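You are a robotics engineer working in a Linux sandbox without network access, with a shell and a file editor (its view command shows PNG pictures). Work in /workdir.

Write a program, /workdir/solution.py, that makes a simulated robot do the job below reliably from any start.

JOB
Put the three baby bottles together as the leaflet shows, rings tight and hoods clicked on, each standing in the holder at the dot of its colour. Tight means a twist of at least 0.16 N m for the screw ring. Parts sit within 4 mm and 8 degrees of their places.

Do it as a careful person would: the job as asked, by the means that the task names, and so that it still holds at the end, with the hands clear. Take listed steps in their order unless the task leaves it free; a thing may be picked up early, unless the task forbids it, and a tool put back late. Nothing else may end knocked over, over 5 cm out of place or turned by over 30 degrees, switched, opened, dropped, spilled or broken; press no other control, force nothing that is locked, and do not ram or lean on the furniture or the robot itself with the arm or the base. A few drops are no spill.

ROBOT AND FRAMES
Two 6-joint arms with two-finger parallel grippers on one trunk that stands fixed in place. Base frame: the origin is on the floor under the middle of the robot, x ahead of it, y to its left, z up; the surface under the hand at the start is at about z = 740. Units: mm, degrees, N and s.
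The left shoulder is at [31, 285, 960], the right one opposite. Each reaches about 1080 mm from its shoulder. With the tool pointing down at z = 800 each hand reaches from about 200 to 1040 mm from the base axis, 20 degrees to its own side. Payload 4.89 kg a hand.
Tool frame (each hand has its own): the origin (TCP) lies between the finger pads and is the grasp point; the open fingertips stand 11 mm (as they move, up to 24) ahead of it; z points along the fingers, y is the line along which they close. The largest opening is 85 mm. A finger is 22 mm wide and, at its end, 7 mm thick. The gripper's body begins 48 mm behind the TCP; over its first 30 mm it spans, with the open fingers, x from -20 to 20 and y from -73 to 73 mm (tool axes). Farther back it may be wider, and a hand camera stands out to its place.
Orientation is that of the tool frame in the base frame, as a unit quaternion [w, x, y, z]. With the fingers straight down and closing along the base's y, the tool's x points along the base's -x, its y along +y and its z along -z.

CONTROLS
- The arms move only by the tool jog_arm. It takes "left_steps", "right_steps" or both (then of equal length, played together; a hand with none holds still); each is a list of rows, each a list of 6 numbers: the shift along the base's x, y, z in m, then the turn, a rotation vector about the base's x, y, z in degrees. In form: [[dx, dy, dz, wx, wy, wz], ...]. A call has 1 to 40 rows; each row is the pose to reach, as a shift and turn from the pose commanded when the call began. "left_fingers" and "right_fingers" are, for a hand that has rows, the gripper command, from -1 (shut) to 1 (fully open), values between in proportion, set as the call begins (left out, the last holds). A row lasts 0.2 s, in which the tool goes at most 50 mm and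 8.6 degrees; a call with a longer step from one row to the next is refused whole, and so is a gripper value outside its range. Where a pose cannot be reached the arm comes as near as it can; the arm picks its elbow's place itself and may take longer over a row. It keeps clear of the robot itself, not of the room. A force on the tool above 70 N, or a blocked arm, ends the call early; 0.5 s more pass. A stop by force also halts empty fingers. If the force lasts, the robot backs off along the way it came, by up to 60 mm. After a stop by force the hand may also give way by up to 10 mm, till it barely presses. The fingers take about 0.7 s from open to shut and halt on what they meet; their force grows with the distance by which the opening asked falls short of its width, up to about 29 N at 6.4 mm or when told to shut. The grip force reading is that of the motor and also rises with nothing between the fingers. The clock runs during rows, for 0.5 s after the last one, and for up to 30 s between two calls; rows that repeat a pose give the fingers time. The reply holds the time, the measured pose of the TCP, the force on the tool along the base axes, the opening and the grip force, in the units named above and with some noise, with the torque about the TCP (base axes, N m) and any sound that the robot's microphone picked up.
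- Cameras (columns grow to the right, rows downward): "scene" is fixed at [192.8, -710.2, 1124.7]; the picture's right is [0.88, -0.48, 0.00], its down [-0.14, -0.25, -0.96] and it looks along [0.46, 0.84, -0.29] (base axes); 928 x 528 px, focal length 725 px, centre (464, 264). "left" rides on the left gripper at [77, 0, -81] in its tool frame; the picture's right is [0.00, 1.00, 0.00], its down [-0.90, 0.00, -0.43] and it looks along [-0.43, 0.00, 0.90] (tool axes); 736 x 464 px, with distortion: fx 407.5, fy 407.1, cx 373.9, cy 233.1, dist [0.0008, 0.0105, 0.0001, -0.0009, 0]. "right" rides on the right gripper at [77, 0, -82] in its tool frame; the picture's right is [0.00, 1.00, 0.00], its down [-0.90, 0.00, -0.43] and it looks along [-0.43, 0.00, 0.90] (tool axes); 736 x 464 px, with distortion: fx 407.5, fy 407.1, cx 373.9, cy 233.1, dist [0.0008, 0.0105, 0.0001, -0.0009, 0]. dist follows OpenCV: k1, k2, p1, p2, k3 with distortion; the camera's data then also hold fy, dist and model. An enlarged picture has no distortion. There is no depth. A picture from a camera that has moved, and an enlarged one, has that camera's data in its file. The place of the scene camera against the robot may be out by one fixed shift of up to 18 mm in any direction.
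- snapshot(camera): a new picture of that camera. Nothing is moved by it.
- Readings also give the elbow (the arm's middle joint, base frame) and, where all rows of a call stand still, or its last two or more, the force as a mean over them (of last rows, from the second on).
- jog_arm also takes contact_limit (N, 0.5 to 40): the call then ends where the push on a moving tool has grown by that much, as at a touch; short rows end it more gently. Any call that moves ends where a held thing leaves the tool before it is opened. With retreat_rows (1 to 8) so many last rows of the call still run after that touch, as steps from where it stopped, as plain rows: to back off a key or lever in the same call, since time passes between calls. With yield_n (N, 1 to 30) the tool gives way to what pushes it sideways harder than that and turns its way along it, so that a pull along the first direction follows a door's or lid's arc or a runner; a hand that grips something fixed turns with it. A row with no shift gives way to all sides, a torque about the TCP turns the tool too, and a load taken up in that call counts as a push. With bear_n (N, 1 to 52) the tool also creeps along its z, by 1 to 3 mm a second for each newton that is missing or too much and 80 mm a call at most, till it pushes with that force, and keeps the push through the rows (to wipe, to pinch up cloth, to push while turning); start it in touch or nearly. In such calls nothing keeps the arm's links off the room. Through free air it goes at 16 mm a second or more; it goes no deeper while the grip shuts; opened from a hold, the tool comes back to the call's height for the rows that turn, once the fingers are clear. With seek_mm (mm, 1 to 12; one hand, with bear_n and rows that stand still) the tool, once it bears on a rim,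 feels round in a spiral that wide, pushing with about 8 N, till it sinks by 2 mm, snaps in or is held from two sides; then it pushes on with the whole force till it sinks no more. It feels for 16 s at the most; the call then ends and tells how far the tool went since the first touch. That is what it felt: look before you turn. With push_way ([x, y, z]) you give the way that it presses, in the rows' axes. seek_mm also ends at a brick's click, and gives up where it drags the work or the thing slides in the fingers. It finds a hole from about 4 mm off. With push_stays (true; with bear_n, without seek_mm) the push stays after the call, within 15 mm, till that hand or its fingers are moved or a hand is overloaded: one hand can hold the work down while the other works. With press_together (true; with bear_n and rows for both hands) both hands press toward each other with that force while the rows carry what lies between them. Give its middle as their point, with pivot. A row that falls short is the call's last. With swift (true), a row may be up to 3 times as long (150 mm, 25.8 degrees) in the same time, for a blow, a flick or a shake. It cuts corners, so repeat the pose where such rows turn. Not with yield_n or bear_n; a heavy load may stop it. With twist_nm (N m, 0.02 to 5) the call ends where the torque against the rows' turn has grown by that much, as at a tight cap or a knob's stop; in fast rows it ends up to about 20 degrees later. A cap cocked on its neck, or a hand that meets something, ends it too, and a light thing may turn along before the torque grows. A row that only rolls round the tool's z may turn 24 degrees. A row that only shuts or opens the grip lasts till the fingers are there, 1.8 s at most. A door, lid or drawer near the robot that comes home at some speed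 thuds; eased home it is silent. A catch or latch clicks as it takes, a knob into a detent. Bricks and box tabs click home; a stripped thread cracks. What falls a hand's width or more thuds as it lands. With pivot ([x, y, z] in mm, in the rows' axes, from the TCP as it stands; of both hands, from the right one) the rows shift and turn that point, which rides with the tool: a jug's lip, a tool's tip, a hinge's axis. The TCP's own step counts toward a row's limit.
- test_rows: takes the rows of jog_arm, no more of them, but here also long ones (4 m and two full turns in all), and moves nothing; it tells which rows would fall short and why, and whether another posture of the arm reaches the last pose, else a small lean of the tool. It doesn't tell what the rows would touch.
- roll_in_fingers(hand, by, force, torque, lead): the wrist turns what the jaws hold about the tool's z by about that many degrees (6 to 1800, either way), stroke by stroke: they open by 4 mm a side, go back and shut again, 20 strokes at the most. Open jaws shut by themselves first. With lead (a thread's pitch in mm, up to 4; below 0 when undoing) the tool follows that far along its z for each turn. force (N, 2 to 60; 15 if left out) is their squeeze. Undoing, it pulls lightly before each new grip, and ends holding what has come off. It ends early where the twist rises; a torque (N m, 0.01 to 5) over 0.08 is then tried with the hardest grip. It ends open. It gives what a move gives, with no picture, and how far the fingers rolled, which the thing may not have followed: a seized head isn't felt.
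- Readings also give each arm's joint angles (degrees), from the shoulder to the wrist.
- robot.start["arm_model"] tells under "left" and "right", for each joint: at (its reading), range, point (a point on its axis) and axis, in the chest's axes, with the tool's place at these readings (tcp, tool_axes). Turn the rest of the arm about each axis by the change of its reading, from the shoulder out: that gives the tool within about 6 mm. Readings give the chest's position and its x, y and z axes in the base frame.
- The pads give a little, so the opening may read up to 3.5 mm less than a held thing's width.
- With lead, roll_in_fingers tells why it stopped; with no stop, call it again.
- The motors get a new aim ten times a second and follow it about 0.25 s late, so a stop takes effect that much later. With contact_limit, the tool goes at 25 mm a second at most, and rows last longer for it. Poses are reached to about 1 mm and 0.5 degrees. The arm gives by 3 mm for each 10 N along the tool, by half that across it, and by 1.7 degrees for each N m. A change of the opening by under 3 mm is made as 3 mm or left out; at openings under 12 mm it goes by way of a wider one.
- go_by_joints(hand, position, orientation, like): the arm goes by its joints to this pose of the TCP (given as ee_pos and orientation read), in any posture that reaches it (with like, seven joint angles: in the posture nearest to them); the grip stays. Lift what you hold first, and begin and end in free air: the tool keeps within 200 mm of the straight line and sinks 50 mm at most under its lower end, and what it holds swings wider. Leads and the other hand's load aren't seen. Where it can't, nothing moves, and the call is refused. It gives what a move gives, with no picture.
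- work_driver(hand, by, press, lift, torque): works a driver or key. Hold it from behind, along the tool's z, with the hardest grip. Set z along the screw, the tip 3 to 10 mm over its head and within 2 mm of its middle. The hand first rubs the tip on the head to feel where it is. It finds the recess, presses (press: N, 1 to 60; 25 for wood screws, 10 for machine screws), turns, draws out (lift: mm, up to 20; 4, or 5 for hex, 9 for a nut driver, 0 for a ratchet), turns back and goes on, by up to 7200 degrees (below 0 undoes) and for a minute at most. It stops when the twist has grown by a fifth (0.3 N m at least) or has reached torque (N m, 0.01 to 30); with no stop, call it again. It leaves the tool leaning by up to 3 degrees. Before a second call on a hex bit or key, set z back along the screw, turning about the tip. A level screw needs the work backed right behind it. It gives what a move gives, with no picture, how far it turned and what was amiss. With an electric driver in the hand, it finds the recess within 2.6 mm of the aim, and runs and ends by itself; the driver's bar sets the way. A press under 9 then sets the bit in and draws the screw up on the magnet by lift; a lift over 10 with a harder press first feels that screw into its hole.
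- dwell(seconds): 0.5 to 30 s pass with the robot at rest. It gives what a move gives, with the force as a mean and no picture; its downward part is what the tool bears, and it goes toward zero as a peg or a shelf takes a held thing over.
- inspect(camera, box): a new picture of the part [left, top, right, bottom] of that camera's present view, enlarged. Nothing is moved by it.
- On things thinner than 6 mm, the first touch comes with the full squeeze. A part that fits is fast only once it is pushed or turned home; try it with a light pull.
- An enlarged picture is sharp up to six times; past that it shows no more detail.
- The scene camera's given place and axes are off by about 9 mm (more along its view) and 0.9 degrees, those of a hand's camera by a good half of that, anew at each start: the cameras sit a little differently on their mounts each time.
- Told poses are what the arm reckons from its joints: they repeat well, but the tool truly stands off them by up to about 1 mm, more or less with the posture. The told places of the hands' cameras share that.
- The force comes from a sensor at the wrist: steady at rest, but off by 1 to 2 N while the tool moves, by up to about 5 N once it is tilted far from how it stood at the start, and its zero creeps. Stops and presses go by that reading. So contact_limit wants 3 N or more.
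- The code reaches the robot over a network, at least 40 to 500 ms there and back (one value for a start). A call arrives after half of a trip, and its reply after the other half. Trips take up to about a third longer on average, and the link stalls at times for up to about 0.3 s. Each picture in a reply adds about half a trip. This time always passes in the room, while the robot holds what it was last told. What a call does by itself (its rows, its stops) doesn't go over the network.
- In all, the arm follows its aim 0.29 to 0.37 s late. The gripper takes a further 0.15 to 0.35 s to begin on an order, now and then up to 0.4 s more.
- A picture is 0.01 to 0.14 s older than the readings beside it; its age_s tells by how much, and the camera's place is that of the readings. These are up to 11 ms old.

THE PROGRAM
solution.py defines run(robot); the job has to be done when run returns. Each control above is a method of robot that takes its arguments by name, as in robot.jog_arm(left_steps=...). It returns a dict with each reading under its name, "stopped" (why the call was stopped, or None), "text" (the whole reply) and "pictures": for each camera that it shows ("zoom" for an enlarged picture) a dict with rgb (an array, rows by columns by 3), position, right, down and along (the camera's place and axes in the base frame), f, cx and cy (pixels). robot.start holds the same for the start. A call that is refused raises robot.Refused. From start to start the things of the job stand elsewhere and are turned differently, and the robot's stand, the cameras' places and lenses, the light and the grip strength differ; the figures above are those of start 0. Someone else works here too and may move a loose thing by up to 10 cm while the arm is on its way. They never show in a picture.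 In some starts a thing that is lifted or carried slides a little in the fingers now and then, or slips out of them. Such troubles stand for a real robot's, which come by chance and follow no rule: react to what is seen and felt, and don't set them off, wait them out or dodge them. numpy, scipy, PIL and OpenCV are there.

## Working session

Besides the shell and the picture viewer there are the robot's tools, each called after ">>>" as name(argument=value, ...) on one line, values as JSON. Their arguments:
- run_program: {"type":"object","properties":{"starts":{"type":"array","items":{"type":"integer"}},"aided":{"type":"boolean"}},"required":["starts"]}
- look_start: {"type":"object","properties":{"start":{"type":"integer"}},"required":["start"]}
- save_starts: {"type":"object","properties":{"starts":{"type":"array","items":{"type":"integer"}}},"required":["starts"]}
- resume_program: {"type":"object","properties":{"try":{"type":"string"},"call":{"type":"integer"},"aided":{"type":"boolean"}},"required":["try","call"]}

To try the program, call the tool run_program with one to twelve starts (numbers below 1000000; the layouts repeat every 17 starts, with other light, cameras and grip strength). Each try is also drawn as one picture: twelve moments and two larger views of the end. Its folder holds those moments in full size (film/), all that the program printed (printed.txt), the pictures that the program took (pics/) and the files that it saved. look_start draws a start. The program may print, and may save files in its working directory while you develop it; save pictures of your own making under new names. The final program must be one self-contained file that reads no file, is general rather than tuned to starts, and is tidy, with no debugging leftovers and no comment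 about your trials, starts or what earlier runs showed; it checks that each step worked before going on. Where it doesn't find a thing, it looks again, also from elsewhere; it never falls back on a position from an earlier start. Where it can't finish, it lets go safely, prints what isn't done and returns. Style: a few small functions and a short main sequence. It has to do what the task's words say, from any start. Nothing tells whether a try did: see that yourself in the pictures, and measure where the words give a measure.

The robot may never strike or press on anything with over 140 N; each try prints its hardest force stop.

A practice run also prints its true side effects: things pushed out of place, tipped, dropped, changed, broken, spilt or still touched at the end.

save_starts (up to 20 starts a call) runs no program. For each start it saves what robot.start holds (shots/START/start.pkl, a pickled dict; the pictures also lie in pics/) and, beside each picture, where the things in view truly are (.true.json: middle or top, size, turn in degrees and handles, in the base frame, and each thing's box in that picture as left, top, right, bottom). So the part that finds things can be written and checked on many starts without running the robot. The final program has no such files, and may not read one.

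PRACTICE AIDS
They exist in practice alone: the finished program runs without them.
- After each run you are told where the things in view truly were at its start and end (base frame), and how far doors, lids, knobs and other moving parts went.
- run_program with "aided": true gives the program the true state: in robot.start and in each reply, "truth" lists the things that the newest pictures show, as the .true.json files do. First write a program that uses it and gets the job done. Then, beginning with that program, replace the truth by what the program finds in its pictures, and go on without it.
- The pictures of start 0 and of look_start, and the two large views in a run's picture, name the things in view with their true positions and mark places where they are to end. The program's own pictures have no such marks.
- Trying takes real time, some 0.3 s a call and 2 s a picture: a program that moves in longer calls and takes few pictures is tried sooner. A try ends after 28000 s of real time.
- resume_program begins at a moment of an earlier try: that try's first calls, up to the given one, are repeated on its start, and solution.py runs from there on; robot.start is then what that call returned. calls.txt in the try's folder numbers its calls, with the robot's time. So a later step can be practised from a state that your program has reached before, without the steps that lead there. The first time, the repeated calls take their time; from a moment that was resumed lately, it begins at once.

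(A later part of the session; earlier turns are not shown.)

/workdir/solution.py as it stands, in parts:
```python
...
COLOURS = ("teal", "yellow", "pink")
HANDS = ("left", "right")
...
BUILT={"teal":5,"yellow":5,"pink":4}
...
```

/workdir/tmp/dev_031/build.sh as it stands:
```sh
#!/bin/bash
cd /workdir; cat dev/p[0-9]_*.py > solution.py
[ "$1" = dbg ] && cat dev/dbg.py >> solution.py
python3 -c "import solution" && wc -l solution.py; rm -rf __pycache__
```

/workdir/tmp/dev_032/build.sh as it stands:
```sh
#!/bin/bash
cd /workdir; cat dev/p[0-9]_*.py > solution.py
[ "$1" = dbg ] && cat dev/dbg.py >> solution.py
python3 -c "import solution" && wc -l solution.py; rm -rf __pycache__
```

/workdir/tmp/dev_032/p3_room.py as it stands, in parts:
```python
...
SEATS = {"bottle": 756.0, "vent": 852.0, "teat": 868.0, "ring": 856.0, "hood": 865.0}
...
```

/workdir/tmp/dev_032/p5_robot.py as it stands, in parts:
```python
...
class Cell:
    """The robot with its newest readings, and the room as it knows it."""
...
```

>>> resume_program(try="033_start269", call=1081, aided=true)

```text
start 269: the program ran to its end; ended at 1954 s after 3 calls; force stops 0; side effects: none; picture: runs/034_start269/film.png
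truly, at the start (base frame, mm): bottle holder middle [676.0, 40.0, 767.0], turned -90.0 degrees; baby bottle middle [790.0, -121.0, 805.0], turned -136.0 degrees; vent insert middle [558.0, 37.0, 760.0], turned 138.0 degrees; bottle teat middle [712.0, -263.0, 768.0], turned 92.0 degrees; baby bottle middle [805.0, 359.0, 805.0], turned 5.0 degrees; vent insert middle [576.0, 413.0, 755.0], turned 0.0 degrees; bottle teat middle [523.0, -289.0, 763.0], turned -82.0 degrees; baby bottle middle [821.0, -293.0, 805.0], turned 37.0 degrees; vent insert middle [579.0, 182.0, 760.0], turned 43.0 degrees; bottle teat middle [548.0, -96.0, 768.0], turned 49.0 degrees; screw ring middle [673.0, 242.0, 759.0], turned -17.0 degrees; bottle hood middle [681.0, -181.0, 772.0], turned -64.0 degrees; screw ring middle [656.0, -267.0, 759.0], turned 176.0 degrees; bottle hood middle [795.0, 240.0, 772.0], turned -90.0 degrees; screw ring middle [721.0, 345.0, 759.0], turned 56.0 degrees; bottle hood middle [839.0, 57.0, 772.0], turned 103.0 degrees
truly, at the end (base frame, mm): bottle holder middle [676.0, 40.0, 767.0], turned -90.0 degrees; baby bottle middle [686.0, 127.0, 811.0], turned -151.0 degrees; baby bottle middle [686.0, 39.0, 811.0], turned 5.0 degrees; bottle teat middle [686.0, -46.0, 886.0], turned -136.0 degrees; baby bottle middle [686.0, -46.0, 811.0], turned 36.0 degrees; screw ring middle [686.0, 127.0, 865.0], turned 170.0 degrees; bottle hood middle [686.0, 127.0, 888.0], turned -75.0 degrees; screw ring middle [686.0, 39.0, 865.0], turned -1.0 degrees; bottle hood middle [686.0, 39.0, 888.0], turned -90.0 degrees; screw ring middle [686.0, -46.0, 865.0], turned -118.0 degrees; bottle hood middle [745.0, 64.0, 772.0], turned 48.0 degrees; cross handle middle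 [565.0, 645.0, 748.0], turned -70.0 degrees; valve shroud middle [650.0, 635.0, 757.0], turned -90.0 degrees; index cap middle [575.0, 730.0, 746.0], turned -90.0 degrees
Traceback (most recent call last):
  File "solution.py", line 1832, in run
    try: _run(robot)
         ~~~~^^^^^^^
  File "solution.py", line 1730, in run
    if attempt(get_ready, cell, 3):
       ~~~~~~~^^^^^^^^^^^^^^^^^^^^
  File "solution.py", line 1721, in attempt
    action(cell)
    ~~~~~~^^^^^^
  File "solution.py", line 1677, in get_ready
    cell.room.holder = search_holder(cell)
                       ~~~~~~~~~~~~~^^^^^^
  File "solution.py", line 1247, in search_holder
    holder = find_holder(cell.view_from("left" if y > 100 else "right", overview_pose(x, y, 0)))
                         ~~~~~~~~~~~~~~^^^^^^^^^^^^^^^^^^^^^^^^^^^^^^^^^^^^^^^^^^^^^^^^^^^^^^^^
  File "solution.py", line 1222, in view_from
    arm.travel(pose)
    ~~~~~~~~~~^^^^^^
  File "solution.py", line 1128, in travel
    stops = self.route(self.aim, goal)
  File "solution.py", line 1115, in route
    tight = min(2, self.clearance([start]) - 1)
                   ~~~~~~~~~~~~~~^^^^^^^^^
  File "solution.py", line 1104, in clearance
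    return clearance(self.room, self.hand, poses, self.gap, self.held, others=others)
  File "solution.py", line 841, in clearance
    gap = (room.distance(balls[:, :3], without) - balls[:, 3]).min()
           ~~~~~~~~~~~~~^^^^^^^^^^^^^^^^^^^^^^^
  File "solution.py", line 714, in distance
    gaps += [part.distance(points) for part in self.loose + self.fitted(without)
                                                            ~~~~~~~~~~~^^^^^^^^^
  File "solution.py", line 681, in fitted
    return [self.seat(kind, colour) for colour in COLOURS if colour not in without for kind in self.built[colour]]
            ~~~~~~~~~^^^^^^^^^^^^^^
  File "solution.py", line 677, in seat
    foot = self.holder.cup_of(colour) + UP * (height - PLATE_Z)
           ^^^^^^^^^^^^^^^^^^
AttributeError: 'NoneType' object has no attribute 'cup_of'
```

```bash
cd /workdir && cat > dev/resume.py <<'EOF'

# ================= DEV ONLY: begin in the middle of a try
_Cell_init = Cell.__init__
def _ci(self, robot):
    start = dict(robot.start); start["pictures"] = {}
    for h in HANDS:
        r = robot.snapshot(camera=h); pics = r["pictures"]; start.update({k: v for k, v in r.items() if k != "pictures"}); start["pictures"][h] = pics[h]
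    class R:
        def __getattr__(s, n): return getattr(robot, n)
    rb = R(); rb.start = start
    _Cell_init(self, rb)
Cell.__init__ = _ci
_sh = search_holder
def search_holder(cell):
    h = _sh(cell)
    if not cell.room.finished:
        cell.room.holder = h
        for c in COLOURS:
            cell.room.built[c] = list(SEATS)[:BUILT[c]]
            cell.room.finished |= {(k, c) for k in cell.room.built[c]}
    return h
EOF
bash dev/build.sh dbg; echo 'BUILT={"teal":5,"yellow":5,"pink":4}' >> solution.py; cat dev/resume.py >> solution.py; python3 -c "import solution"; rm -rf __pycache__; cat dev/p3_room.py dev/p5_robot.py
```

```text
1834 solution.py


# ---------------------------------------------------------------- the room

LEAFLET_WIDTH, LEAFLET_HEIGHT, LEAFLET_DEPTH, LEAFLET_LEAN = 420, 265, 205, 30
ELBOW_ROOM, BANK_SLOPE = 210, 67
# The order of the leaflet's steps, and how high each part's foot sits in the finished bottle.
SEATS = {"bottle": 756.0, "vent": 852.0, "teat": 868.0, "ring": 856.0, "hood": 865.0}
# How much higher a part rests before it is screwed or pressed home, and between which heights it shows on its seat.
PROUD = {"ring": 5.0, "hood": 1.5}
SHOWS = {"bottle": (CUP_DEPTH + 2, SLEEVE_TOP + 1), "vent": (13, np.inf)}
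OWN_COLOUR = {"vent": "purple", "teat": "tan"}


def table_map(views, colour, z):
    """The mean and the greatest amount of a colour that the pictures show at each cell of the level z."""
    seen = np.array([view.from_above(view.open, z) for view in views])
    amounts = seen * [view.from_above(tint(view.chroma, colour).astype(np.float32), z) for view in views]
    return (amounts.sum(0) / np.maximum(seen.sum(0), 1)).astype(np.float32), amounts.max(0)


def find_mat(views):
    """Middle, turn and half size of the blue mat."""
    blue = (table_map(views, "blue", MAT_Z)[0] > 0.45).astype(np.uint8)
    blue = cv2.morphologyEx(blue, cv2.MORPH_OPEN, np.ones((9, 9)))
    outlines = cv2.findContours(blue, cv2.RETR_EXTERNAL, cv2.CHAIN_APPROX_SIMPLE)[0]
    if not outlines:
        return None
    middle, size, angle = cv2.minAreaRect(max(outlines, key=cv2.contourArea))
    return np.r_[MAP_CORNER + middle, TABLE_Z], turn(UP, angle), np.r_[np.array(size) / 2 - 2, MAT_Z - TABLE_Z]


def find_leaflet(views, beyond):
    """Middle and turn of the edge on which the leaflet stands, further ahead than the given x."""
    white, best = table_map(views, "white", TABLE_Z)[0], (0.4, None)
    white[:, :max(0, int(beyond - MAP_CORNER[0]))] = 1
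    cells = np.dstack(np.meshgrid(np.arange(-70, 71), np.arange(-250, 251)))
    for angle in np.arange(-12, 12.1, 0.75):
        depth, side = cells @ heading(angle)[:2], abs(cells @ heading(angle + 90)[:2]) - LEAFLET_WIDTH / 2
        strip, front = (abs(depth - 6) < 5) & (side < 25), (abs(depth + 6) < 5) & (side < 0)
        pattern = (strip * -np.sign(side) - front) / front.sum()
        _, match, _, corner = cv2.minMaxLoc(cv2.matchTemplate(white, pattern.astype(np.float32), cv2.TM_CCORR))
        if match > best[0]:
            best = match, (np.r_[MAP_CORNER + corner + (70, 250), TABLE_Z], turn(UP, angle))
    return best[1]


def leaflet_distance(points, foot, rotation):
    """Distance from the leaflet's leaning sheet, its struts and base, and from the wall and its sill behind."""
    depth, side, height = ((points - foot) @ rotation).T
    front, beside = np.c_[-depth, height] @ heading(LEAFLET_LEAN)[:2], abs(side) - LEAFLET_WIDTH / 2
    sheet = np.max([front, -front - 25, beside, height - LEAFLET_HEIGHT], axis=0)
    struts = np.max([front, beside + 40, height - LEAFLET_HEIGHT], axis=0)
    wall = foot[0] + LEAFLET_DEPTH - points[:, 0]
    sill = np.maximum(wall - 65, abs(points[:, 2] - 1210) - 20)
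    return np.min([sheet, struts, np.max([front, beside, height], axis=0), wall, sill], axis=0)


def neighbours_distance(points, middle, rotation, half):
    """Distance from the banks that stand for the other work on the table, beyond both ends of the mat."""
    beyond, height = abs((points - middle) @ rotation[:, half.argmax()]) - half.max(), points[:, 2] - TABLE_Z
    return np.maximum(np.c_[height, ELBOW_ROOM - beyond] @ heading(BANK_SLOPE)[:2], height - LEAFLET_HEIGHT)


class Room:
    """What is known of the table and the things on it."""

    def __init__(self):
        self.holder = self.mat = self.leaflet = self.bare = None
        self.loose = []
        self.built = {colour: [] for colour in COLOURS}
        self.finished = set()
        self.not_reached = {hand: [] for hand in HANDS}
        self.failed_grasps = []

    def map_out(self, views):
        self.mat, self.leaflet = find_mat(views), find_leaflet(views, self.holder.dot[0] + 60)
        if self.mat is None or self.leaflet is None:
            raise Trouble("the mat or the leaflet is not in the pictures")
        wood = (table_map(views, "wood", TABLE_Z)[1] > 0.5).astype(np.uint8)
        self.bare = cv2.distanceTransform(cv2.morphologyEx(wood, cv2.MORPH_CLOSE, np.ones((5, 5))), cv2.DIST_L2, 3)

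    def seat(self, kind, colour):
        """A part where it belongs in the bottle of this colour."""
        height = SEATS[kind] + PROUD.get(kind, 0) * ((kind, colour) not in self.finished)
        foot = self.holder.cup_of(colour) + UP * (height - PLATE_Z)
        return Part(kind, OWN_COLOUR.get(kind, colour), foot, shows=SHOWS.get(kind, WHOLE))

    def fitted(self, without=()):
        return [self.seat(kind, colour) for colour in COLOURS if colour not in without for kind in self.built[colour]]

    def fast(self, colour):
        """Whether the top part of this bottle is screwed or clicked on."""
        return self.built[colour][-1] in PROUD and (self.built[colour][-1], colour) in self.finished

    def lacking(self):
        """Kind and colour of the parts that are neither built in nor known to lie about."""
        needed = Counter((kind, OWN_COLOUR.get(kind, colour)) for kind in SEATS for colour in COLOURS)
        return list((needed - Counter((part.kind, part.colour) for part in self.loose + self.fitted())).elements())

    def under(self, part):
        """The colours of the bottles on which a part lies."""
        return [colour for colour in COLOURS if np.linalg.norm((part.middle - self.holder.cup_of(colour))[:2]) < 25]

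    def lying_on(self, colour):
        return [part for part in self.loose if colour in self.under(part)]

    def off_mat(self, place):
        """How far a place lies outside the mat's edge; below zero on the mat."""
        middle, rotation, half = self.mat
        return box_distance(((place - middle) @ rotation)[..., :2], half[:2])

    def distance(self, points, without=()):
        """Distance of points from all but the given parts and colours' bottles. The table may be neared more."""
        gaps = [points[:, 2] - TABLE_Z + 2.5]
        if self.holder:
            gaps.append(self.holder.distance(points))
        if self.mat and self.leaflet:
            middle, rotation, half = self.mat
            gaps += [box_distance((points - middle) @ rotation, half + [2.5, 2.5, 0]) + 2.5,
                     leaflet_distance(points, *self.leaflet), neighbours_distance(points, *self.mat)]
        low, high = points.min(0) - 130, points.max(0) + 130
        gaps += [part.distance(points) for part in self.loose + self.fitted(without)
                 if part not in without and (part.foot > low).all() and (part.foot < high).all()]
        return np.min(gaps, axis=0)

    def free_spots(self, part, radius):
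        """Flat places with room for a part, the roomiest and most central first."""
        middle, rotation, half = self.mat
        grid = np.array(list(itertools.product(*(np.arange(-h - 160, h + 160, 20) for h in half[:2]), [0])))
        places = middle + grid @ rotation.T
        places = places[(places[:, :2] > MAP_CORNER + 80).all(1) & (places[:, :2] < MAP_CORNER + MAP_SIZE).all(1)]
        outside, (column, row) = self.off_mat(places), (places[:, :2] - MAP_CORNER).astype(int).T
        places[outside < 0, 2] = MAT_Z
        room = self.side_room(places, part)
        flat = (outside < -radius - 4) | (self.bare[row, column] > radius + 25)
        far = np.linalg.norm(places - (2 * middle + part.foot) / 3, axis=1)
        merit = np.minimum(room - radius, 55) - 0.06 * far - 12 * (outside > 0)
        spots = []
        for index in np.argsort(-merit):
            if flat[index] and room[index] > radius + 18 and all(np.linalg.norm(places[index] - s) > 50 for s in spots):
                spots.append(places[index])
        return spots

    def side_room(self, places, without):
        """Distance along the table from each place to the nearest thing."""
        rooms = [self.holder.distance(places), ((self.leaflet[0] - places) @ self.leaflet[1])[:, 0]]
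        for part in self.loose:
            if part is not without:
                covered = part.distance(places) < 12
                rooms.append(cdist(places[:, :2], part.surface()[:, :2]).min(1) - part.radius * covered)
        return np.min(rooms, axis=0)


# ---------------------------------------------------------------- moving and looking

CRUISE_Z = 880
REST = {hand: Pose(np.array([430.0, 1.07 * SHOULDERS[hand][1], 1060.0]), DOWN) for hand in HANDS}


class Arm:
    """One arm with its gripper and camera."""

    def __init__(self, cell, hand):
        self.cell, self.room, self.hand = cell, cell.room, hand
        self.aim, self.gap = self.pose, self.reading("finger_gap")
        self.held = self.grip = self.way_out = None
        self.mount, self.white, self.sightings = np.zeros(6), np.zeros(2), []
        self.lens = View(cell.readings["pictures"][hand], self.pose)

    def reading(self, name):
        return np.array(self.cell.readings[f"{self.hand}_{name}"], float)[()]

    @property
    def pose(self):
        return Pose(self.reading("ee_pos"), Rotation.from_quat(np.roll(self.reading("orientation"), -1)).as_matrix())

    @property
    def other(self):
        return self.cell.arms[HANDS[1 - HANDS.index(self.hand)]]

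    @property
    def at_work(self):
        return self.error(REST[self.hand]) > 10

    def jog(self, poses, **options):
        """Go through the poses; tells why the move was stopped, if it was."""
        for first in range(0, len(poses), 22):
            rows = [[*(position - self.aim.position) / 1000,
                     *Rotation.from_matrix(rotation @ self.aim.rotation.T).as_rotvec(degrees=True)]
                    for position, rotation in poses[first:first + 22]]
            reply = self.cell.call("jog_arm", **{f"{self.hand}_steps": np.array(rows).tolist()}, **options)
            self.aim = poses[first:first + 22][-1]
            if reply["stopped"] or self.error(self.aim) > 2.5:
                self.aim = self.pose
            if reply["stopped"]:
                self.held = None if "left the tool" in reply["stopped"] else self.held
                return reply["stopped"]
        return None

    def error(self, goal):
        return max(np.linalg.norm(self.pose.position - goal.position), 1.75 * self.pose.angle_to(goal))

    def give_up(self, goal):
        self.room.not_reached[self.hand].append(goal)
        raise NoWay(f"the {self.hand} arm cannot get to a pose")

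    def fingers(self, gap):
        self.jog([self.aim], **{f"{self.hand}_fingers": float(gap / 42.5 - 1)})
        self.gap = max(gap, self.reading("finger_gap"))

    def slide(self, goal, step=40.0):
        """Go straight to a pose through free air; slowly with a load, so that it does not roll far if it slips."""
        step = min(step, 16) if self.held else step
        for _ in range(3):
            stopped = self.jog(between(self.hand, self.aim, goal, step) + [goal])
            if stopped:
                raise Trouble(f"the {self.hand} arm was {stopped}")
            if self.error(goal) < 2.5:
                return
        self.give_up(goal)

    def clearance(self, poses):
        others = arm_shape(self.other.hand, [self.other.aim], self.other.gap)
        return clearance(self.room, self.hand, poses, self.gap, self.held, others=others)

    def lifted(self, pose, rise, pull):
        """The pose raised until hand and load are over the standing bottles, and drawn toward the shoulder."""
        points = np.vstack([gripper_shape(round(self.gap))[0]] + ([self.held.surface()] if self.held else []))
        lowest = pose.position[2] + (points @ pose.rotation[2]).min()
        inward = heading(bearing(SHOULDERS[self.hand] - pose.position))
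        return pose.shifted(max(0, CRUISE_Z + rise - lowest) * UP + pull * inward)

    def route(self, start, goal):
        """Stops on a free way: up, across and down. A tight place is left straight upward."""
        tight = min(2, self.clearance([start]) - 1)
        for rise, pull_start, pull_goal in itertools.product((0, 45, 100, 170), (0, 100), (0, 100)):
            stops = [start, self.lifted(start, rise, pull_start), self.lifted(goal, rise, pull_goal), goal]
            up, across, down = (between(self.hand, a, b, step=20) for a, b in zip(stops, stops[1:]))
            up, least = [pose for pose in up if posture(self.hand, pose)] or up, 2 if pull_start else tight
            if self.clearance(across) > 10 and self.clearance(up) >= least and self.clearance(down) > 2:
                return stops[1:]
        return None

    def travel(self, goal):
        """Go to a pose by way of the free air over the things."""
        if self.way_out:
            self.withdraw()
        stops = self.route(self.aim, goal)
        for via in (Pose(REST[self.hand].position + shift, DOWN) for shift in ([100, 0, 0], [0, 0, 0])):
            if stops is None:
                there, onward = self.route(self.aim, via), self.route(via, goal)
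                stops = there + onward if there and onward else None
        if stops is None:
            self.give_up(goal)
        for stop in stops:
            if stop is goal or not np.allclose(np.c_[stop], np.c_[self.aim], atol=0.01):
                self.slide(stop)

    def approach(self, goal, way, near, beyond=0, touch=7.0):
        """Come to a pose along a way, gently from `near` before it; tells how far short a touch stopped it, if any."""
        before, self.way_out = goal.shifted(-near * way), goal.backed(STAND_OFF)
        self.slide(before, step=20)
        miss = before.position - self.pose.position
        goal = goal.shifted(np.clip(miss - (miss @ way) * way, -1, 1))
        marks = np.r_[np.arange(near - 4, 7, -4), np.linspace(min(7, near - 1), -beyond, max(7, 5 + beyond // 2))]
        stopped = self.jog([goal.shifted(-mark * way) for mark in marks], contact_limit=touch)
        if stopped and "as much as was asked" not in stopped:
            raise Trouble(f"the {self.hand} arm was {stopped}")
        short = (goal.position - self.pose.position) @ way
        if not stopped and short + beyond > 4:
            self.give_up(goal)
        return short if stopped else None

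    def withdraw(self):
        """Back out from among the things, along the tool."""
        self.aim, way_out, self.way_out = self.pose, self.way_out, None
        depth = (self.aim.position - way_out.position) @ self.aim.rotation[:, 2]
        self.slide(self.aim.backed(20), step=8)
        self.slide(self.aim.backed(np.clip(depth, 20, STAND_OFF) - 20))

    def reach(self, goal, near):
        """Bring the open fingers round a thing."""
        if (self.approach(goal, goal.rotation[:, 2], near) or 0) > 2.5:
            raise Trouble(f"the {self.hand} fingers met something on their way")

    def grasp(self, part, width):
        self.fingers(0)
        if abs(self.gap + (6 if part.kind == "teat" else 1) - width) > 8:
            raise Trouble(f"the fingers missed the {part}")

    def let_go(self, opening):
        self.fingers(opening)
        self.held = None
        self.withdraw()

    def view(self, part=None):
        """A new picture of this hand's camera, enlarged round the part if one is given."""
        if part is None:
            picture = self.cell.call("snapshot", camera=self.hand)["pictures"][self.hand]
        else:
            part = self.lens.tool.carry(self.pose.take(part))
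            half = max(40, (part.size + 22) / self.lens.grain(part))
            limit = np.array(self.lens.light.shape[::-1]) - 1
            half = np.minimum(half * limit / limit[1], limit / 2)
            centre = np.clip(self.lens.project(part.middle), half, limit - half)
            box = np.r_[centre - half, centre + half].round().astype(int).tolist()
            picture = self.cell.call("inspect", camera=self.hand, box=box)["pictures"]["zoom"]
        view = View(picture, self.pose, self.mount, self.white)
        view.block_fingers(self.reading("finger_gap"))
        if self.held:
            view.block(self.pose.carry(self.held).surface())
        return view


class Cell:
    """The robot with its newest readings, and the room as it knows it."""

    def __init__(self, robot):
        self.robot, self.readings, self.room, self.sounds = robot, dict(robot.start), Room(), ""
        self.arms = {hand: Arm(self, hand) for hand in HANDS}

    def call(self, control, **arguments):
        try:
            reply = getattr(self.robot, control)(**arguments)
        except self.robot.Refused as refusal:
            raise Trouble(f"{control} was refused: {refusal}") from refusal
        self.readings.update(reply)
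        self.sounds += " ".join(line for line in reply["text"].splitlines() if line.startswith("heard"))
        return reply

    def use(self, hand, gap=85):
        """The arm to work with, its fingers opened if they are empty, and the other arm out of the way."""
        arm = self.arms[hand]
        if arm.other.at_work:
            arm.other.travel(REST[arm.other.hand])
        if not arm.held and abs(arm.gap - gap) > 3:
            arm.fingers(gap)
        return arm

    def view_from(self, hand, pose, part=None):
        arm = self.use(hand)
        arm.travel(pose)
        return arm.view(part)
```

>>> resume_program(try="033_start269", call=1081, aided=true)

```text
start 269: the program ran to its end; ended at 2283 s after 199 calls; force stops 0; side effects: none; picture: runs/035_start269/film.png
truly, at the start (base frame, mm): bottle holder middle [676.0, 40.0, 767.0], turned -90.0 degrees; baby bottle middle [790.0, -121.0, 805.0], turned -136.0 degrees; vent insert middle [558.0, 37.0, 760.0], turned 138.0 degrees; bottle teat middle [712.0, -263.0, 768.0], turned 92.0 degrees; baby bottle middle [805.0, 359.0, 805.0], turned 5.0 degrees; vent insert middle [576.0, 413.0, 755.0], turned 0.0 degrees; bottle teat middle [523.0, -289.0, 763.0], turned -82.0 degrees; baby bottle middle [821.0, -293.0, 805.0], turned 37.0 degrees; vent insert middle [579.0, 182.0, 760.0], turned 43.0 degrees; bottle teat middle [548.0, -96.0, 768.0], turned 49.0 degrees; screw ring middle [673.0, 242.0, 759.0], turned -17.0 degrees; bottle hood middle [681.0, -181.0, 772.0], turned -64.0 degrees; screw ring middle [656.0, -267.0, 759.0], turned 176.0 degrees; bottle hood middle [795.0, 240.0, 772.0], turned -90.0 degrees; screw ring middle [721.0, 345.0, 759.0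], turned 56.0 degrees; bottle hood middle [839.0, 57.0, 772.0], turned 103.0 degrees
truly, at the end (base frame, mm): bottle holder middle [676.0, 40.0, 767.0], turned -90.0 degrees; baby bottle middle [686.0, 127.0, 811.0], turned -151.0 degrees; baby bottle middle [686.0, 39.0, 811.0], turned 5.0 degrees; bottle teat middle [686.0, -46.0, 886.0], turned -136.0 degrees; baby bottle middle [686.0, -46.0, 811.0], turned 36.0 degrees; screw ring middle [686.0, 127.0, 865.0], turned 170.0 degrees; bottle hood middle [686.0, 127.0, 888.0], turned -75.0 degrees; screw ring middle [686.0, 39.0, 865.0], turned -1.0 degrees; bottle hood middle [686.0, 39.0, 888.0], turned -90.0 degrees; screw ring middle [686.0, -46.0, 865.0], turned -118.0 degrees; bottle hood middle [745.0, 64.0, 772.0], turned 48.0 degrees; cross handle middle [565.0, 645.0, 748.0], turned -70.0 degrees; valve shroud middle [650.0, 635.0, 757.0], turned -90.0 degrees; index cap middle [575.0, 730.0, 746.0], turned -90.0 degrees
The pink bottle, at its hood: there was no way to take the pink hood and stand it up; looking again.
The pink bottle, at its hood: there was no way to take the pink hood and stand it up; looking again.
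The pink bottle, at its hood: there was no way to take the pink hood and stand it up; looking again.
The pink bottle, at its hood: there was no way to take the pink hood and stand it up; looking again.
Not done: hood (pink)
```

```bash
cd /workdir && cut -c1-220 runs/035_start269/log.txt | head -90; cat runs/035_start269/printed.txt
```

```text
   4 1959.0  calibrate  right 
  22 1984.0     mount right [-1.99, -3.92, -2.04, 0.31, 0.73, 0.33] white [-1.03, -3.7] 18 H[687.6  40.2 756. ] 0.03
  22 1984.0  calibrate  left 
  43 2015.2     mount left [3.37, -0.35, -0.53, 0.15, 0.09, 0.12] white [-0.59, -1.59] 18 H[686.5  40.2 756. ] 0.03
  43 2015.2  survey 
  71 2050.5   check_bottle  teal True
  71 2050.5   check_bottle  yellow True
  71 2050.5   check_bottle  pink True
  71 2050.5  H[688.4  40.2 756. ] 0.14 [[676.0, 40.0, 767.0]] leaflet [891.  23. 740.]
  71 2050.5      <pink hood [753.7  63.9 753.7] t24 s0.86 [err [4.6 7.9 2.3] true tilt 109]>
  71 2050.5  built {'teal': ['bottle', 'vent', 'teat', 'ring', 'hood'], 'yellow': ['bottle', 'vent', 'teat', 'ring', 'hood'], 'pink': ['bottle', 'vent', 'teat', 'ring']}
  71 2050.5  calibrate  left 
  74 2059.3     mount left [3.18, -0.48, -0.7, 0.13, 0.13, 0.12] white [-0.8, -1.31] 21 H[686.5  40.2 756. ] 0.03
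  74 2059.3  calibrate  right 
  80 2070.8     mount right [-1.85, -4.29, -2.07, 0.25, 0.71, 0.31] white [-1.38, -3.24] 21 H[687.6  40.2 756. ] 0.05
  80 2070.8  do_step  hood pink
  80 2070.8   examine  <pink hood [753.7  63.9 753.7] t24 s0.86 [err [4.6 7.9 2.3] true tilt 109]>
  90 2092.7      study <pink hood [746.6  85.3 779.6] t109 s1.00 [err [ 0.5 -0.   0.5] true tilt 109]> snug 0.79
  90 2092.7    best_height <pink hood [746.6  85.3 779.6] t109 s1.00 [err [ 0.5 -0.   0.5] true tilt 109]> ( )
  90 2092.7    = best_height <pink hood [746.6  85.3 779.6] t109 s1.00 [err [ 0.5 -0.   0.5] true tilt 109]> 
  90 2092.7   = examine <pink hood [746.6  85.3 779.6] t109 s1.00 [err [ 0.5 -0.   0.5] true tilt 109]> cpu 3.5
  90 2092.7   plan_move  <pink hood [746.6  85.3 779.6] t109 s1.00 [err [ 0.5 -0.   0.5] true tilt 109]> 
  90 2092.7   push_free  <pink hood [746.6  85.3 779.6] t109 s1.00 [err [ 0.5 -0.   0.5] true tilt 109]>
  90 2092.7   !! do_step there was no way to take the pink hood and stand it up
  90 2092.7  The pink bottle, at its hood: there was no way to take the pink hood and stand it up; looking again.
  90 2092.7  clear_hands 
  92 2106.6  survey 
 118 2136.5   check_bottle  teal True
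 118 2136.5   check_bottle  yellow True
 118 2136.5   check_bottle  pink True
 118 2136.5  H[688.5  40.3 756. ] 0.11 [[676.0, 40.0, 767.0]] leaflet [891.  23. 740.]
 118 2136.5      <pink hood [749.9  72.2 763.5] t22 s1.00 [err [-3.6  8.6 12.4] true tilt 109]>
 118 2136.5  built {'teal': ['bottle', 'vent', 'teat', 'ring', 'hood'], 'yellow': ['bottle', 'vent', 'teat', 'ring', 'hood'], 'pink': ['bottle', 'vent', 'teat', 'ring']}
 118 2136.5  do_step  hood pink
 118 2136.5   examine  <pink hood [749.9  72.2 763.5] t22 s1.00 [err [-3.6  8.6 12.4] true tilt 109]>
 125 2152.8      study <pink hood [746.9  85.3 779.3] t109 s1.00 [err [0.6 0.  0.1] true tilt 109]> snug 0.72
 125 2152.8    best_height <pink hood [746.9  85.3 779.3] t109 s1.00 [err [0.6 0.  0.1] true tilt 109]> ( )
 125 2152.8    = best_height <pink hood [746.9  85.3 779.3] t109 s1.00 [err [0.6 0.  0.1] true tilt 109]> 
 125 2152.8   = examine <pink hood [746.9  85.3 779.3] t109 s1.00 [err [0.6 0.  0.1] true tilt 109]> cpu 4.8
 125 2152.8   plan_move  <pink hood [746.9  85.3 779.3] t109 s1.00 [err [0.6 0.  0.1] true tilt 109]> 
 125 2152.8   push_free  <pink hood [746.9  85.3 779.3] t109 s1.00 [err [0.6 0.  0.1] true tilt 109]>
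 125 2152.8   !! do_step there was no way to take the pink hood and stand it up
 125 2152.8  The pink bottle, at its hood: there was no way to take the pink hood and stand it up; looking again.
 125 2152.8  clear_hands 
 127 2166.1  survey 
 153 2196.0   check_bottle  teal True
 153 2196.0   check_bottle  yellow True
 153 2196.0   check_bottle  pink True
 153 2196.0  H[688.2  40.2 756. ] 0.16 [[676.0, 40.0, 767.0]] leaflet [891.  23. 740.]
 153 2196.0      <pink hood [753.5  64.2 754.5] t24 s0.86 [err [4.1 8.2 3. ] true tilt 109]>
 153 2196.0  built {'teal': ['bottle', 'vent', 'teat', 'ring', 'hood'], 'yellow': ['bottle', 'vent', 'teat', 'ring', 'hood'], 'pink': ['bottle', 'vent', 'teat', 'ring']}
 153 2196.0  do_step  hood pink
 153 2196.0   examine  <pink hood [753.5  64.2 754.5] t24 s0.86 [err [4.1 8.2 3. ] true tilt 109]>
 160 2213.0      study <pink hood [746.4  85.1 779.6] t108 s1.00 [err [ 0.3 -0.2  0.5] true tilt 109]> snug 0.72
 160 2213.0    best_height <pink hood [746.4  85.1 779.6] t108 s1.00 [err [ 0.3 -0.2  0.5] true tilt 109]> ( )
 160 2213.0    = best_height <pink hood [746.4  85.1 779.6] t108 s1.00 [err [ 0.3 -0.2  0.5] true tilt 109]> 
 160 2213.0   = examine <pink hood [746.4  85.1 779.6] t108 s1.00 [err [ 0.3 -0.2  0.5] true tilt 109]> cpu 3.8
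 160 2213.0   plan_move  <pink hood [746.4  85.1 779.6] t108 s1.00 [err [ 0.3 -0.2  0.5] true tilt 109]> 
 160 2213.0   push_free  <pink hood [746.4  85.1 779.6] t108 s1.00 [err [ 0.3 -0.2  0.5] true tilt 109]>
 160 2213.0   !! do_step there was no way to take the pink hood and stand it up
 160 2213.0  The pink bottle, at its hood: there was no way to take the pink hood and stand it up; looking again.
 160 2213.0  clear_hands 
 162 2224.4  survey 
 188 2254.4   check_bottle  teal True
 188 2254.4   check_bottle  yellow True
 188 2254.4   check_bottle  pink True
 188 2254.4  H[688.3  40.5 756. ] 0.14 [[676.0, 40.0, 767.0]] leaflet [891.  23. 740.]
 188 2254.4      <pink hood [753.7  64.5 753.6] t23 s0.88 [err [4.6 8.1 2.4] true tilt 109]>
 188 2254.4  built {'teal': ['bottle', 'vent', 'teat', 'ring', 'hood'], 'yellow': ['bottle', 'vent', 'teat', 'ring', 'hood'], 'pink': ['bottle', 'vent', 'teat', 'ring']}
 188 2254.4  do_step  hood pink
 188 2254.4   examine  <pink hood [753.7  64.5 753.6] t23 s0.88 [err [4.6 8.1 2.4] true tilt 109]>
 195 2270.6      study <pink hood [746.3  85.2 779.7] t109 s1.00 [err [ 0.2 -0.   0.4] true tilt 109]> snug 0.80
 195 2270.6    best_height <pink hood [746.3  85.2 779.7] t109 s1.00 [err [ 0.2 -0.   0.4] true tilt 109]> ( )
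 195 2270.6    = best_height <pink hood [746.3  85.2 779.7] t109 s1.00 [err [ 0.2 -0.   0.4] true tilt 109]> 
 195 2270.6   = examine <pink hood [746.3  85.2 779.7] t109 s1.00 [err [ 0.2 -0.   0.4] true tilt 109]> cpu 3.3
 195 2270.6   plan_move  <pink hood [746.3  85.2 779.7] t109 s1.00 [err [ 0.2 -0.   0.4] true tilt 109]> 
 195 2270.6   push_free  <pink hood [746.3  85.2 779.7] t109 s1.00 [err [ 0.2 -0.   0.4] true tilt 109]>
 195 2270.6   !! do_step there was no way to take the pink hood and stand it up
 195 2270.6  The pink bottle, at its hood: there was no way to take the pink hood and stand it up; looking again.
 195 2270.6  clear_hands 
 197 2282.5  Not done: hood (pink)
 197 2282.5  END cpu 51
The pink bottle, at its hood: there was no way to take the pink hood and stand it up; looking again.
The pink bottle, at its hood: there was no way to take the pink hood and stand it up; looking again.
The pink bottle, at its hood: there was no way to take the pink hood and stand it up; looking again.
The pink bottle, at its hood: there was no way to take the pink hood and stand it up; looking again.
Not done: hood (pink)
```

View /workdir/runs/035_start269/film.png

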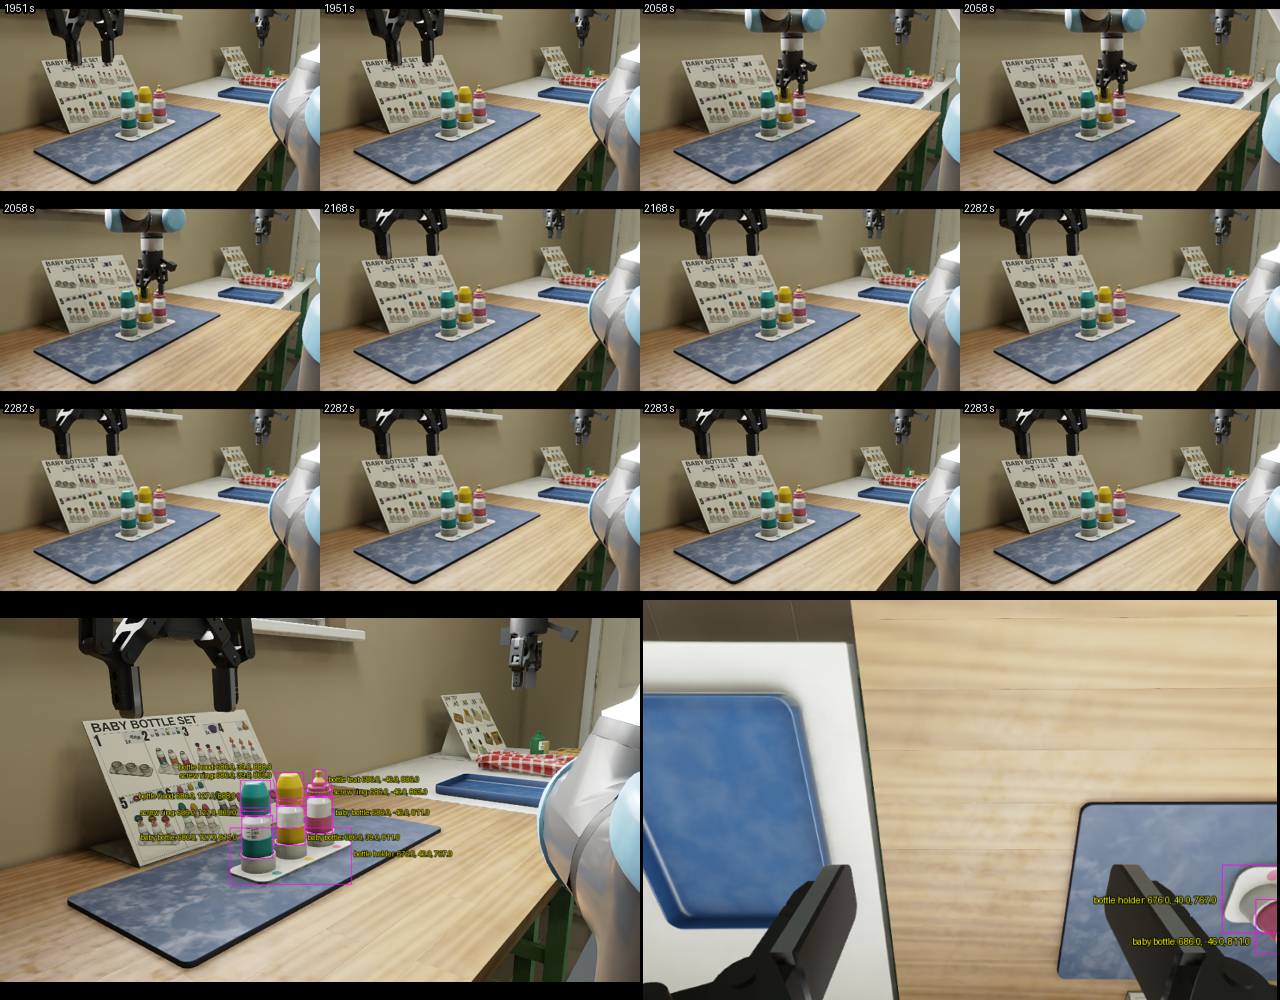

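```bash
cd /workdir && cat dev/t_near.py; sed -n 1,160p dev/p0_head.py | grep -v '^$' | sed -n 1,140p; grep -n "class Holder" -A48 dev/p2_find.py
```

```text
__name__='x'
exec(open('/workdir/dev/t_plan.py').read())
rng=np.random.default_rng(int(sys.argv[1])); where=sys.argv[3]
for kind,tilt in [('teat',110),('vent',78),('vent',180),('ring',180),('ring',0),('hood',90),('hood',110),('hood',180),('bottle',90)]:
    if len(sys.argv)>4 and kind+str(tilt) not in sys.argv[4:]: continue
    res=[]
    for k in range(int(sys.argv[2])):
        s=int(rng.choice([0,5,6,13,19,20,24,26,28,29])); room=mkroom(s)
        order=list(SEATS); 
        for kk in order[:order.index(kind)]:
            for c in COLOURS: room.built[c].append(kk)
            room.loose=[p for p in room.loose if p.kind!=kk]
        old=[p for p in room.loose if p.kind==kind][0]; room.loose.remove(old); colour=old.colour if old.colour in COLOURS else 'teal'
        def place(spot,az):
            spot=np.r_[spot[:2],MAT_Z if room.off_mat(spot)<0 else TABLE_Z]
            loc=(spot-room.holder.cup_of(room.holder.order[1]))@turn(UP,room.holder.back)
            if box_distance(loc[:2]-[-10,0],[48,131])<0: spot[2]=PLATE_Z
            part=resting(old,spot,turn(heading(az),tilt)@UP); return part,room.distance(part.surface()+[0,0,1]).min()
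        while True:
            spot=room.holder.cup_of(colour)+np.r_[rng.uniform(-190,420),rng.uniform(-400,400),0]
            part,d=place(spot,rng.uniform(0,360)); sf=part.surface()
            gap={'holder':lambda:room.holder.distance(sf+[0,0,6]).min(),'leaflet':lambda:leaflet_distance(sf,*room.leaflet).min()+99*(part.middle[0]>room.leaflet[0][0]+10),
                 'far':lambda:990-part.middle[0]+99*(leaflet_distance(sf,*room.leaflet).min()<15)}[where]()
            if d>0.5 and gap<9: break
        room.loose.append(part); t0=time.process_time(); txt=''
        if where=='far': txt+='x%.0f y%.0f w%.0f '%(*part.middle[:2],room.leaflet[0][0]+205-part.middle[0])
        for k in range(6):
            if where=='far' and max(look_poses(room,h,part)[0] for h in HANDS)==-np.inf: txt+='NOLOOK '
            plan=part.tilt==0 and plan_fitting(room,part,colour)
            if plan: txt+='ok'; break
            mv=plan_move(room,part,lambda p:plan_fitting(room,p,colour))
            if not mv:
                pp=plan_push(room,part)
                if not pp:
                    T=turn(UP,room.holder.back); txt+='NONE loc%s ax%s lf%.0f'%(((part.middle-room.holder.cup_of(room.holder.order[1]))@T).round(),(part.axis@T).round(1),leaflet_distance(part.surface(),*room.leaflet).min())+' s%d nb%.0f'%(s,min(q.distance(part.surface()).min() for q in room.loose if q is not part)); break
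                txt+='push%.0f '%wrap(bearing(pp[2])-room.holder.back)
                room.loose.remove(part); part=part.moved(45*pp[2]); room.loose.append(part); continue
            txt+='m '
            room.loose.remove(part); part=settled(mv[2]); room.loose.append(part)
        res.append(txt+' %.0fs'%(time.process_time()-t0))
    print(kind,tilt,' | '.join(res),flush=True)
"""Assemble three baby bottles in their holder: bottles, vents, teats, screw rings, hoods.
Lengths are in mm and angles in degrees. A pose is a position and a rotation matrix in the base frame.
"""
import itertools
from collections import Counter, namedtuple
from contextlib import suppress
from dataclasses import dataclass, field, replace
from functools import lru_cache
import cv2
import numpy as np
from scipy.optimize import least_squares
from scipy.spatial.distance import cdist
from scipy.spatial.transform import Rotation
UP = np.array([0.0, 0.0, 1.0])
DOWN = np.diag([-1.0, 1.0, -1.0])
TABLE_Z, MAT_Z, PLATE_Z = 740.0, 750.0, 756.0
COLOURS = ("teal", "yellow", "pink")
HANDS = ("left", "right")
# Every part is round. Its outline is a list of (height over its foot, radius).
OUTLINES = {
    "bottle": [(0, 0), (0, 25.8), (58, 25.8), (58, 24), (85.5, 24), (96, 16), (110, 16), (110, 0)],
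    "vent": [(0, 0), (0, 13.3), (14, 13.3), (14, 17), (15.9, 17), (15.9, 9.3), (18.7, 9.3), (20, 8), (20, 0)],
    "teat": [(0, 0), (0, 17), (2.1, 17), (2.1, 12.8), (12.5, 12.6), (15, 11.2), (22.3, 4.9), (27, 4.7),
             (31.6, 5.8), (35, 4.5), (36, 3), (36, 0)],
    "ring": [(0, 19), (0, 24.9), (9.2, 24.9), (9.2, 21.5), (17, 21.5), (18, 20.5), (18, 14.3), (17, 13.4),
             (15.6, 13.4), (15.6, 19), (0, 19)],
    "hood": [(0, 0), (0, 25), (22, 25), (42, 17), (45, 13.4), (45, 0)],
}
SLEEVE_TOP = 58
WHOLE = (-np.inf, np.inf)
# The tilt at which a part rests when it lies on its side.
LYING = {"bottle": 90, "vent": 78, "teat": 110, "ring": 90, "hood": 90}
class Trouble(Exception):
    """A step did not go as planned."""
class NoWay(Trouble):
    """An arm has no free way to its goal."""
def unit(v):
    return v / np.maximum(np.linalg.norm(v, axis=-1, keepdims=True), 1e-9)
def turn(axis, degrees):
    return Rotation.from_rotvec(np.multiply(axis, degrees), degrees=True).as_matrix()
def heading(degrees):
    return np.array([np.cos(np.radians(degrees)), np.sin(np.radians(degrees)), 0.0])
def bearing(v):
    return np.degrees(np.arctan2(v[1], v[0]))
def angle_between(a, b):
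    return np.degrees(np.arccos(np.clip(unit(a) @ unit(b), -1, 1)))
def wrap(degrees):
    return (degrees + 180) % 360 - 180
def swing(axis):
    """The shortest rotation that takes the vertical to this axis."""
    side = np.cross(UP, axis)
    return turn(unit(side) if np.linalg.norm(side) > 1e-6 else heading(0), angle_between(UP, axis))
@lru_cache(None)
def distance_table(kind):
    """Signed distance to the outline, in half-millimetre cells from 40 mm under the foot on."""
    solid = np.zeros((400, 301), np.uint8)
    outline = np.array(OUTLINES[kind], float)
    for side in (-1, 1):
        corners = np.c_[150 + 2 * side * outline[:, 1], 80 + 2 * outline[:, 0]]
        cv2.fillPoly(solid, [np.round(corners).astype(np.int32)], 1)
    outside, inside = (cv2.distanceTransform(m, cv2.DIST_L2, 0) for m in (1 - solid, solid))
    return (outside - np.maximum(inside - 1, 0))[:, 150:] / 2
@dataclass(eq=False)
class Part:
    """A part at a pose, how well pictures agree with that, and between which of its heights they can show it."""
    kind: str
    colour: str
    foot: np.ndarray
    axis: np.ndarray = field(default_factory=UP.copy)
    score: float = 0.0
    shows: tuple = WHOLE
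    def __str__(self):
        return self.kind if self.kind in ("vent", "teat") else f"{self.colour} {self.kind}"
    @property
    def height(self):
        return max(h for h, _ in OUTLINES[self.kind])
    @property
    def radius(self):
        return max(r for _, r in OUTLINES[self.kind])
    @property
    def middle(self):
        return self.at(self.height / 2)
    @property
    def size(self):
        return np.hypot(self.radius, self.height / 2)
    @property
    def tilt(self):
        return angle_between(self.axis, UP)
    @property
    def tipping(self):
        """From less tilt than this the part falls back onto its foot."""
        return np.degrees(np.arctan2(OUTLINES[self.kind][1][1], self.height / 2))
    def at(self, height):
        return self.foot + height * self.axis
    def moved(self, shift, rotation=np.eye(3), about=0.0):
        return replace(self, foot=rotation @ (self.foot - about) + about + shift, axis=rotation @ self.axis)
    def surface(self):
        """Points on the circles of the outline."""
        spokes = np.array([heading(a) for a in range(0, 360, 20)]) @ swing(self.axis).T
        return np.vstack([self.at(h) + r * spokes for h, r in OUTLINES[self.kind] if r])
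    def distance(self, points):
        offset = points - self.foot
        height = offset @ self.axis
        radius = np.sqrt(np.maximum((offset * offset).sum(-1) - height ** 2, 0))
        h, r = np.clip(height, -40, 159), np.minimum(radius, 75)
        table = distance_table(self.kind)
        return table[(2 * h + 80.5).astype(int), (2 * r + 0.5).astype(int)] + np.hypot(height - h, radius - r)
# ---------------------------------------------------------------- the gripper's shape, in the tool's axes
def fingertip(gap):
    """How far the fingertips stand ahead of the TCP at this opening."""
    return np.sqrt(57.15 ** 2 - (gap / 2 - 4.9) ** 2) - 32.4
def finger_sections(gap):
    """Corners of the cross sections of both fingers, from the tip to the palm."""
    tip, inner = fingertip(gap), gap / 2
    cuts = [(11, inner, inner + 7, tip), (11, inner, inner + 13, tip - 37), (19.5, inner, inner + 32, tip - 50),
            (20, 0, 62 + gap / 8, -66), (20, 0, 62 + gap / 8, -92)]
    finger = np.array([[(x, near, z), (x, far, z), (-x, far, z), (-x, near, z)] for x, near, far, z in cuts])
    return finger, finger * [1, -1, 1]
10:class Holder:
11-    """The middle dot, the bearing from the dots to the cups, and the colours in their order along the row."""
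12-    dot: np.ndarray
13-    back: float
14-    order: tuple
15-
16-    def dot_of(self, colour):
17-        return self.dot + (self.order.index(colour) - 1) * CUP_PITCH * heading(self.back + 90)
18-
19-    def cup_of(self, colour):
20-        return self.dot_of(colour) + DOT_TO_CUP * heading(self.back)
21-
22-    def through(self, dots):
23-        """The holder moved onto these sightings of one or more of its dots."""
24-        holder = self
25-        if len({dot.colour for dot in dots}) > 1:
26-            first, *_, last = sorted(dots, key=lambda dot: self.order.index(dot.colour))
27-            holder = replace(self, back=bearing(last.place - first.place) - 90)
28-        return replace(holder, dot=holder.dot + np.mean([dot.place - holder.dot_of(dot.colour) for dot in dots], 0))
29-
30-    def distance(self, points):
31-        local = (points - self.cup_of(self.order[1])) @ turn(UP, self.back)
32-        plate = box_distance(local - [-10, 0, -3], [48, 131, 3])
33-        return np.minimum(plate, box_distance(local, [30, CUP_PITCH + 30, CUP_DEPTH]))
34-
35-
36-def box_distance(points, half):
37-    excess = np.abs(points) - half
38-    return np.linalg.norm(np.maximum(excess, 0), axis=-1) + np.minimum(excess.max(-1), 0)
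39-
40-
41-def find_dots(view):
42-    """For each colour, the round spots of a dot's size that have more of it than all their surroundings."""
43-    chroma = view.from_above(view.chroma, PLATE_Z)
44-    seen = cv2.erode(view.from_above(view.open, PLATE_Z), np.ones((25, 25)), borderValue=0)
45-    cells = np.dstack(np.meshgrid(np.arange(-12, 13), np.arange(-12, 13)))
46-    spread = np.linalg.norm(cells, axis=-1)
47-    rim = abs(spread - 11.5) < 0.5
48-    found = {colour: [] for colour in COLOURS}
49-    for colour, hue in zip(COLOURS, (178, -82, 24)):
50-        amount = (chroma @ heading(hue)[:2]).astype(np.float32)
51-        around = cv2.dilate(cv2.GaussianBlur(amount, (0, 0), 1.5), rim.astype(np.uint8))
52-        contrast = (cv2.GaussianBlur(amount, (0, 0), 4) - around) * seen
53-        for row, column in np.argwhere((contrast > 0.03) & (contrast == cv2.dilate(contrast, np.ones((15, 15))))):
54-            patch = chroma[row - 12:row + 13, column - 12:column + 13]
55-            white = np.median(patch[rim], axis=0)
56-            own = np.median(patch[spread < 5], axis=0) - white
57-            share = np.clip(4 * (patch - white) @ own / (own @ own + 1e-9) - 0.9, 0, 1) * (spread < 11.5)
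58-            if abs(wrap(bearing(own) - hue)) > 20 or not 185 < share.sum() < 320 or np.linalg.norm(white) > 0.3:
```

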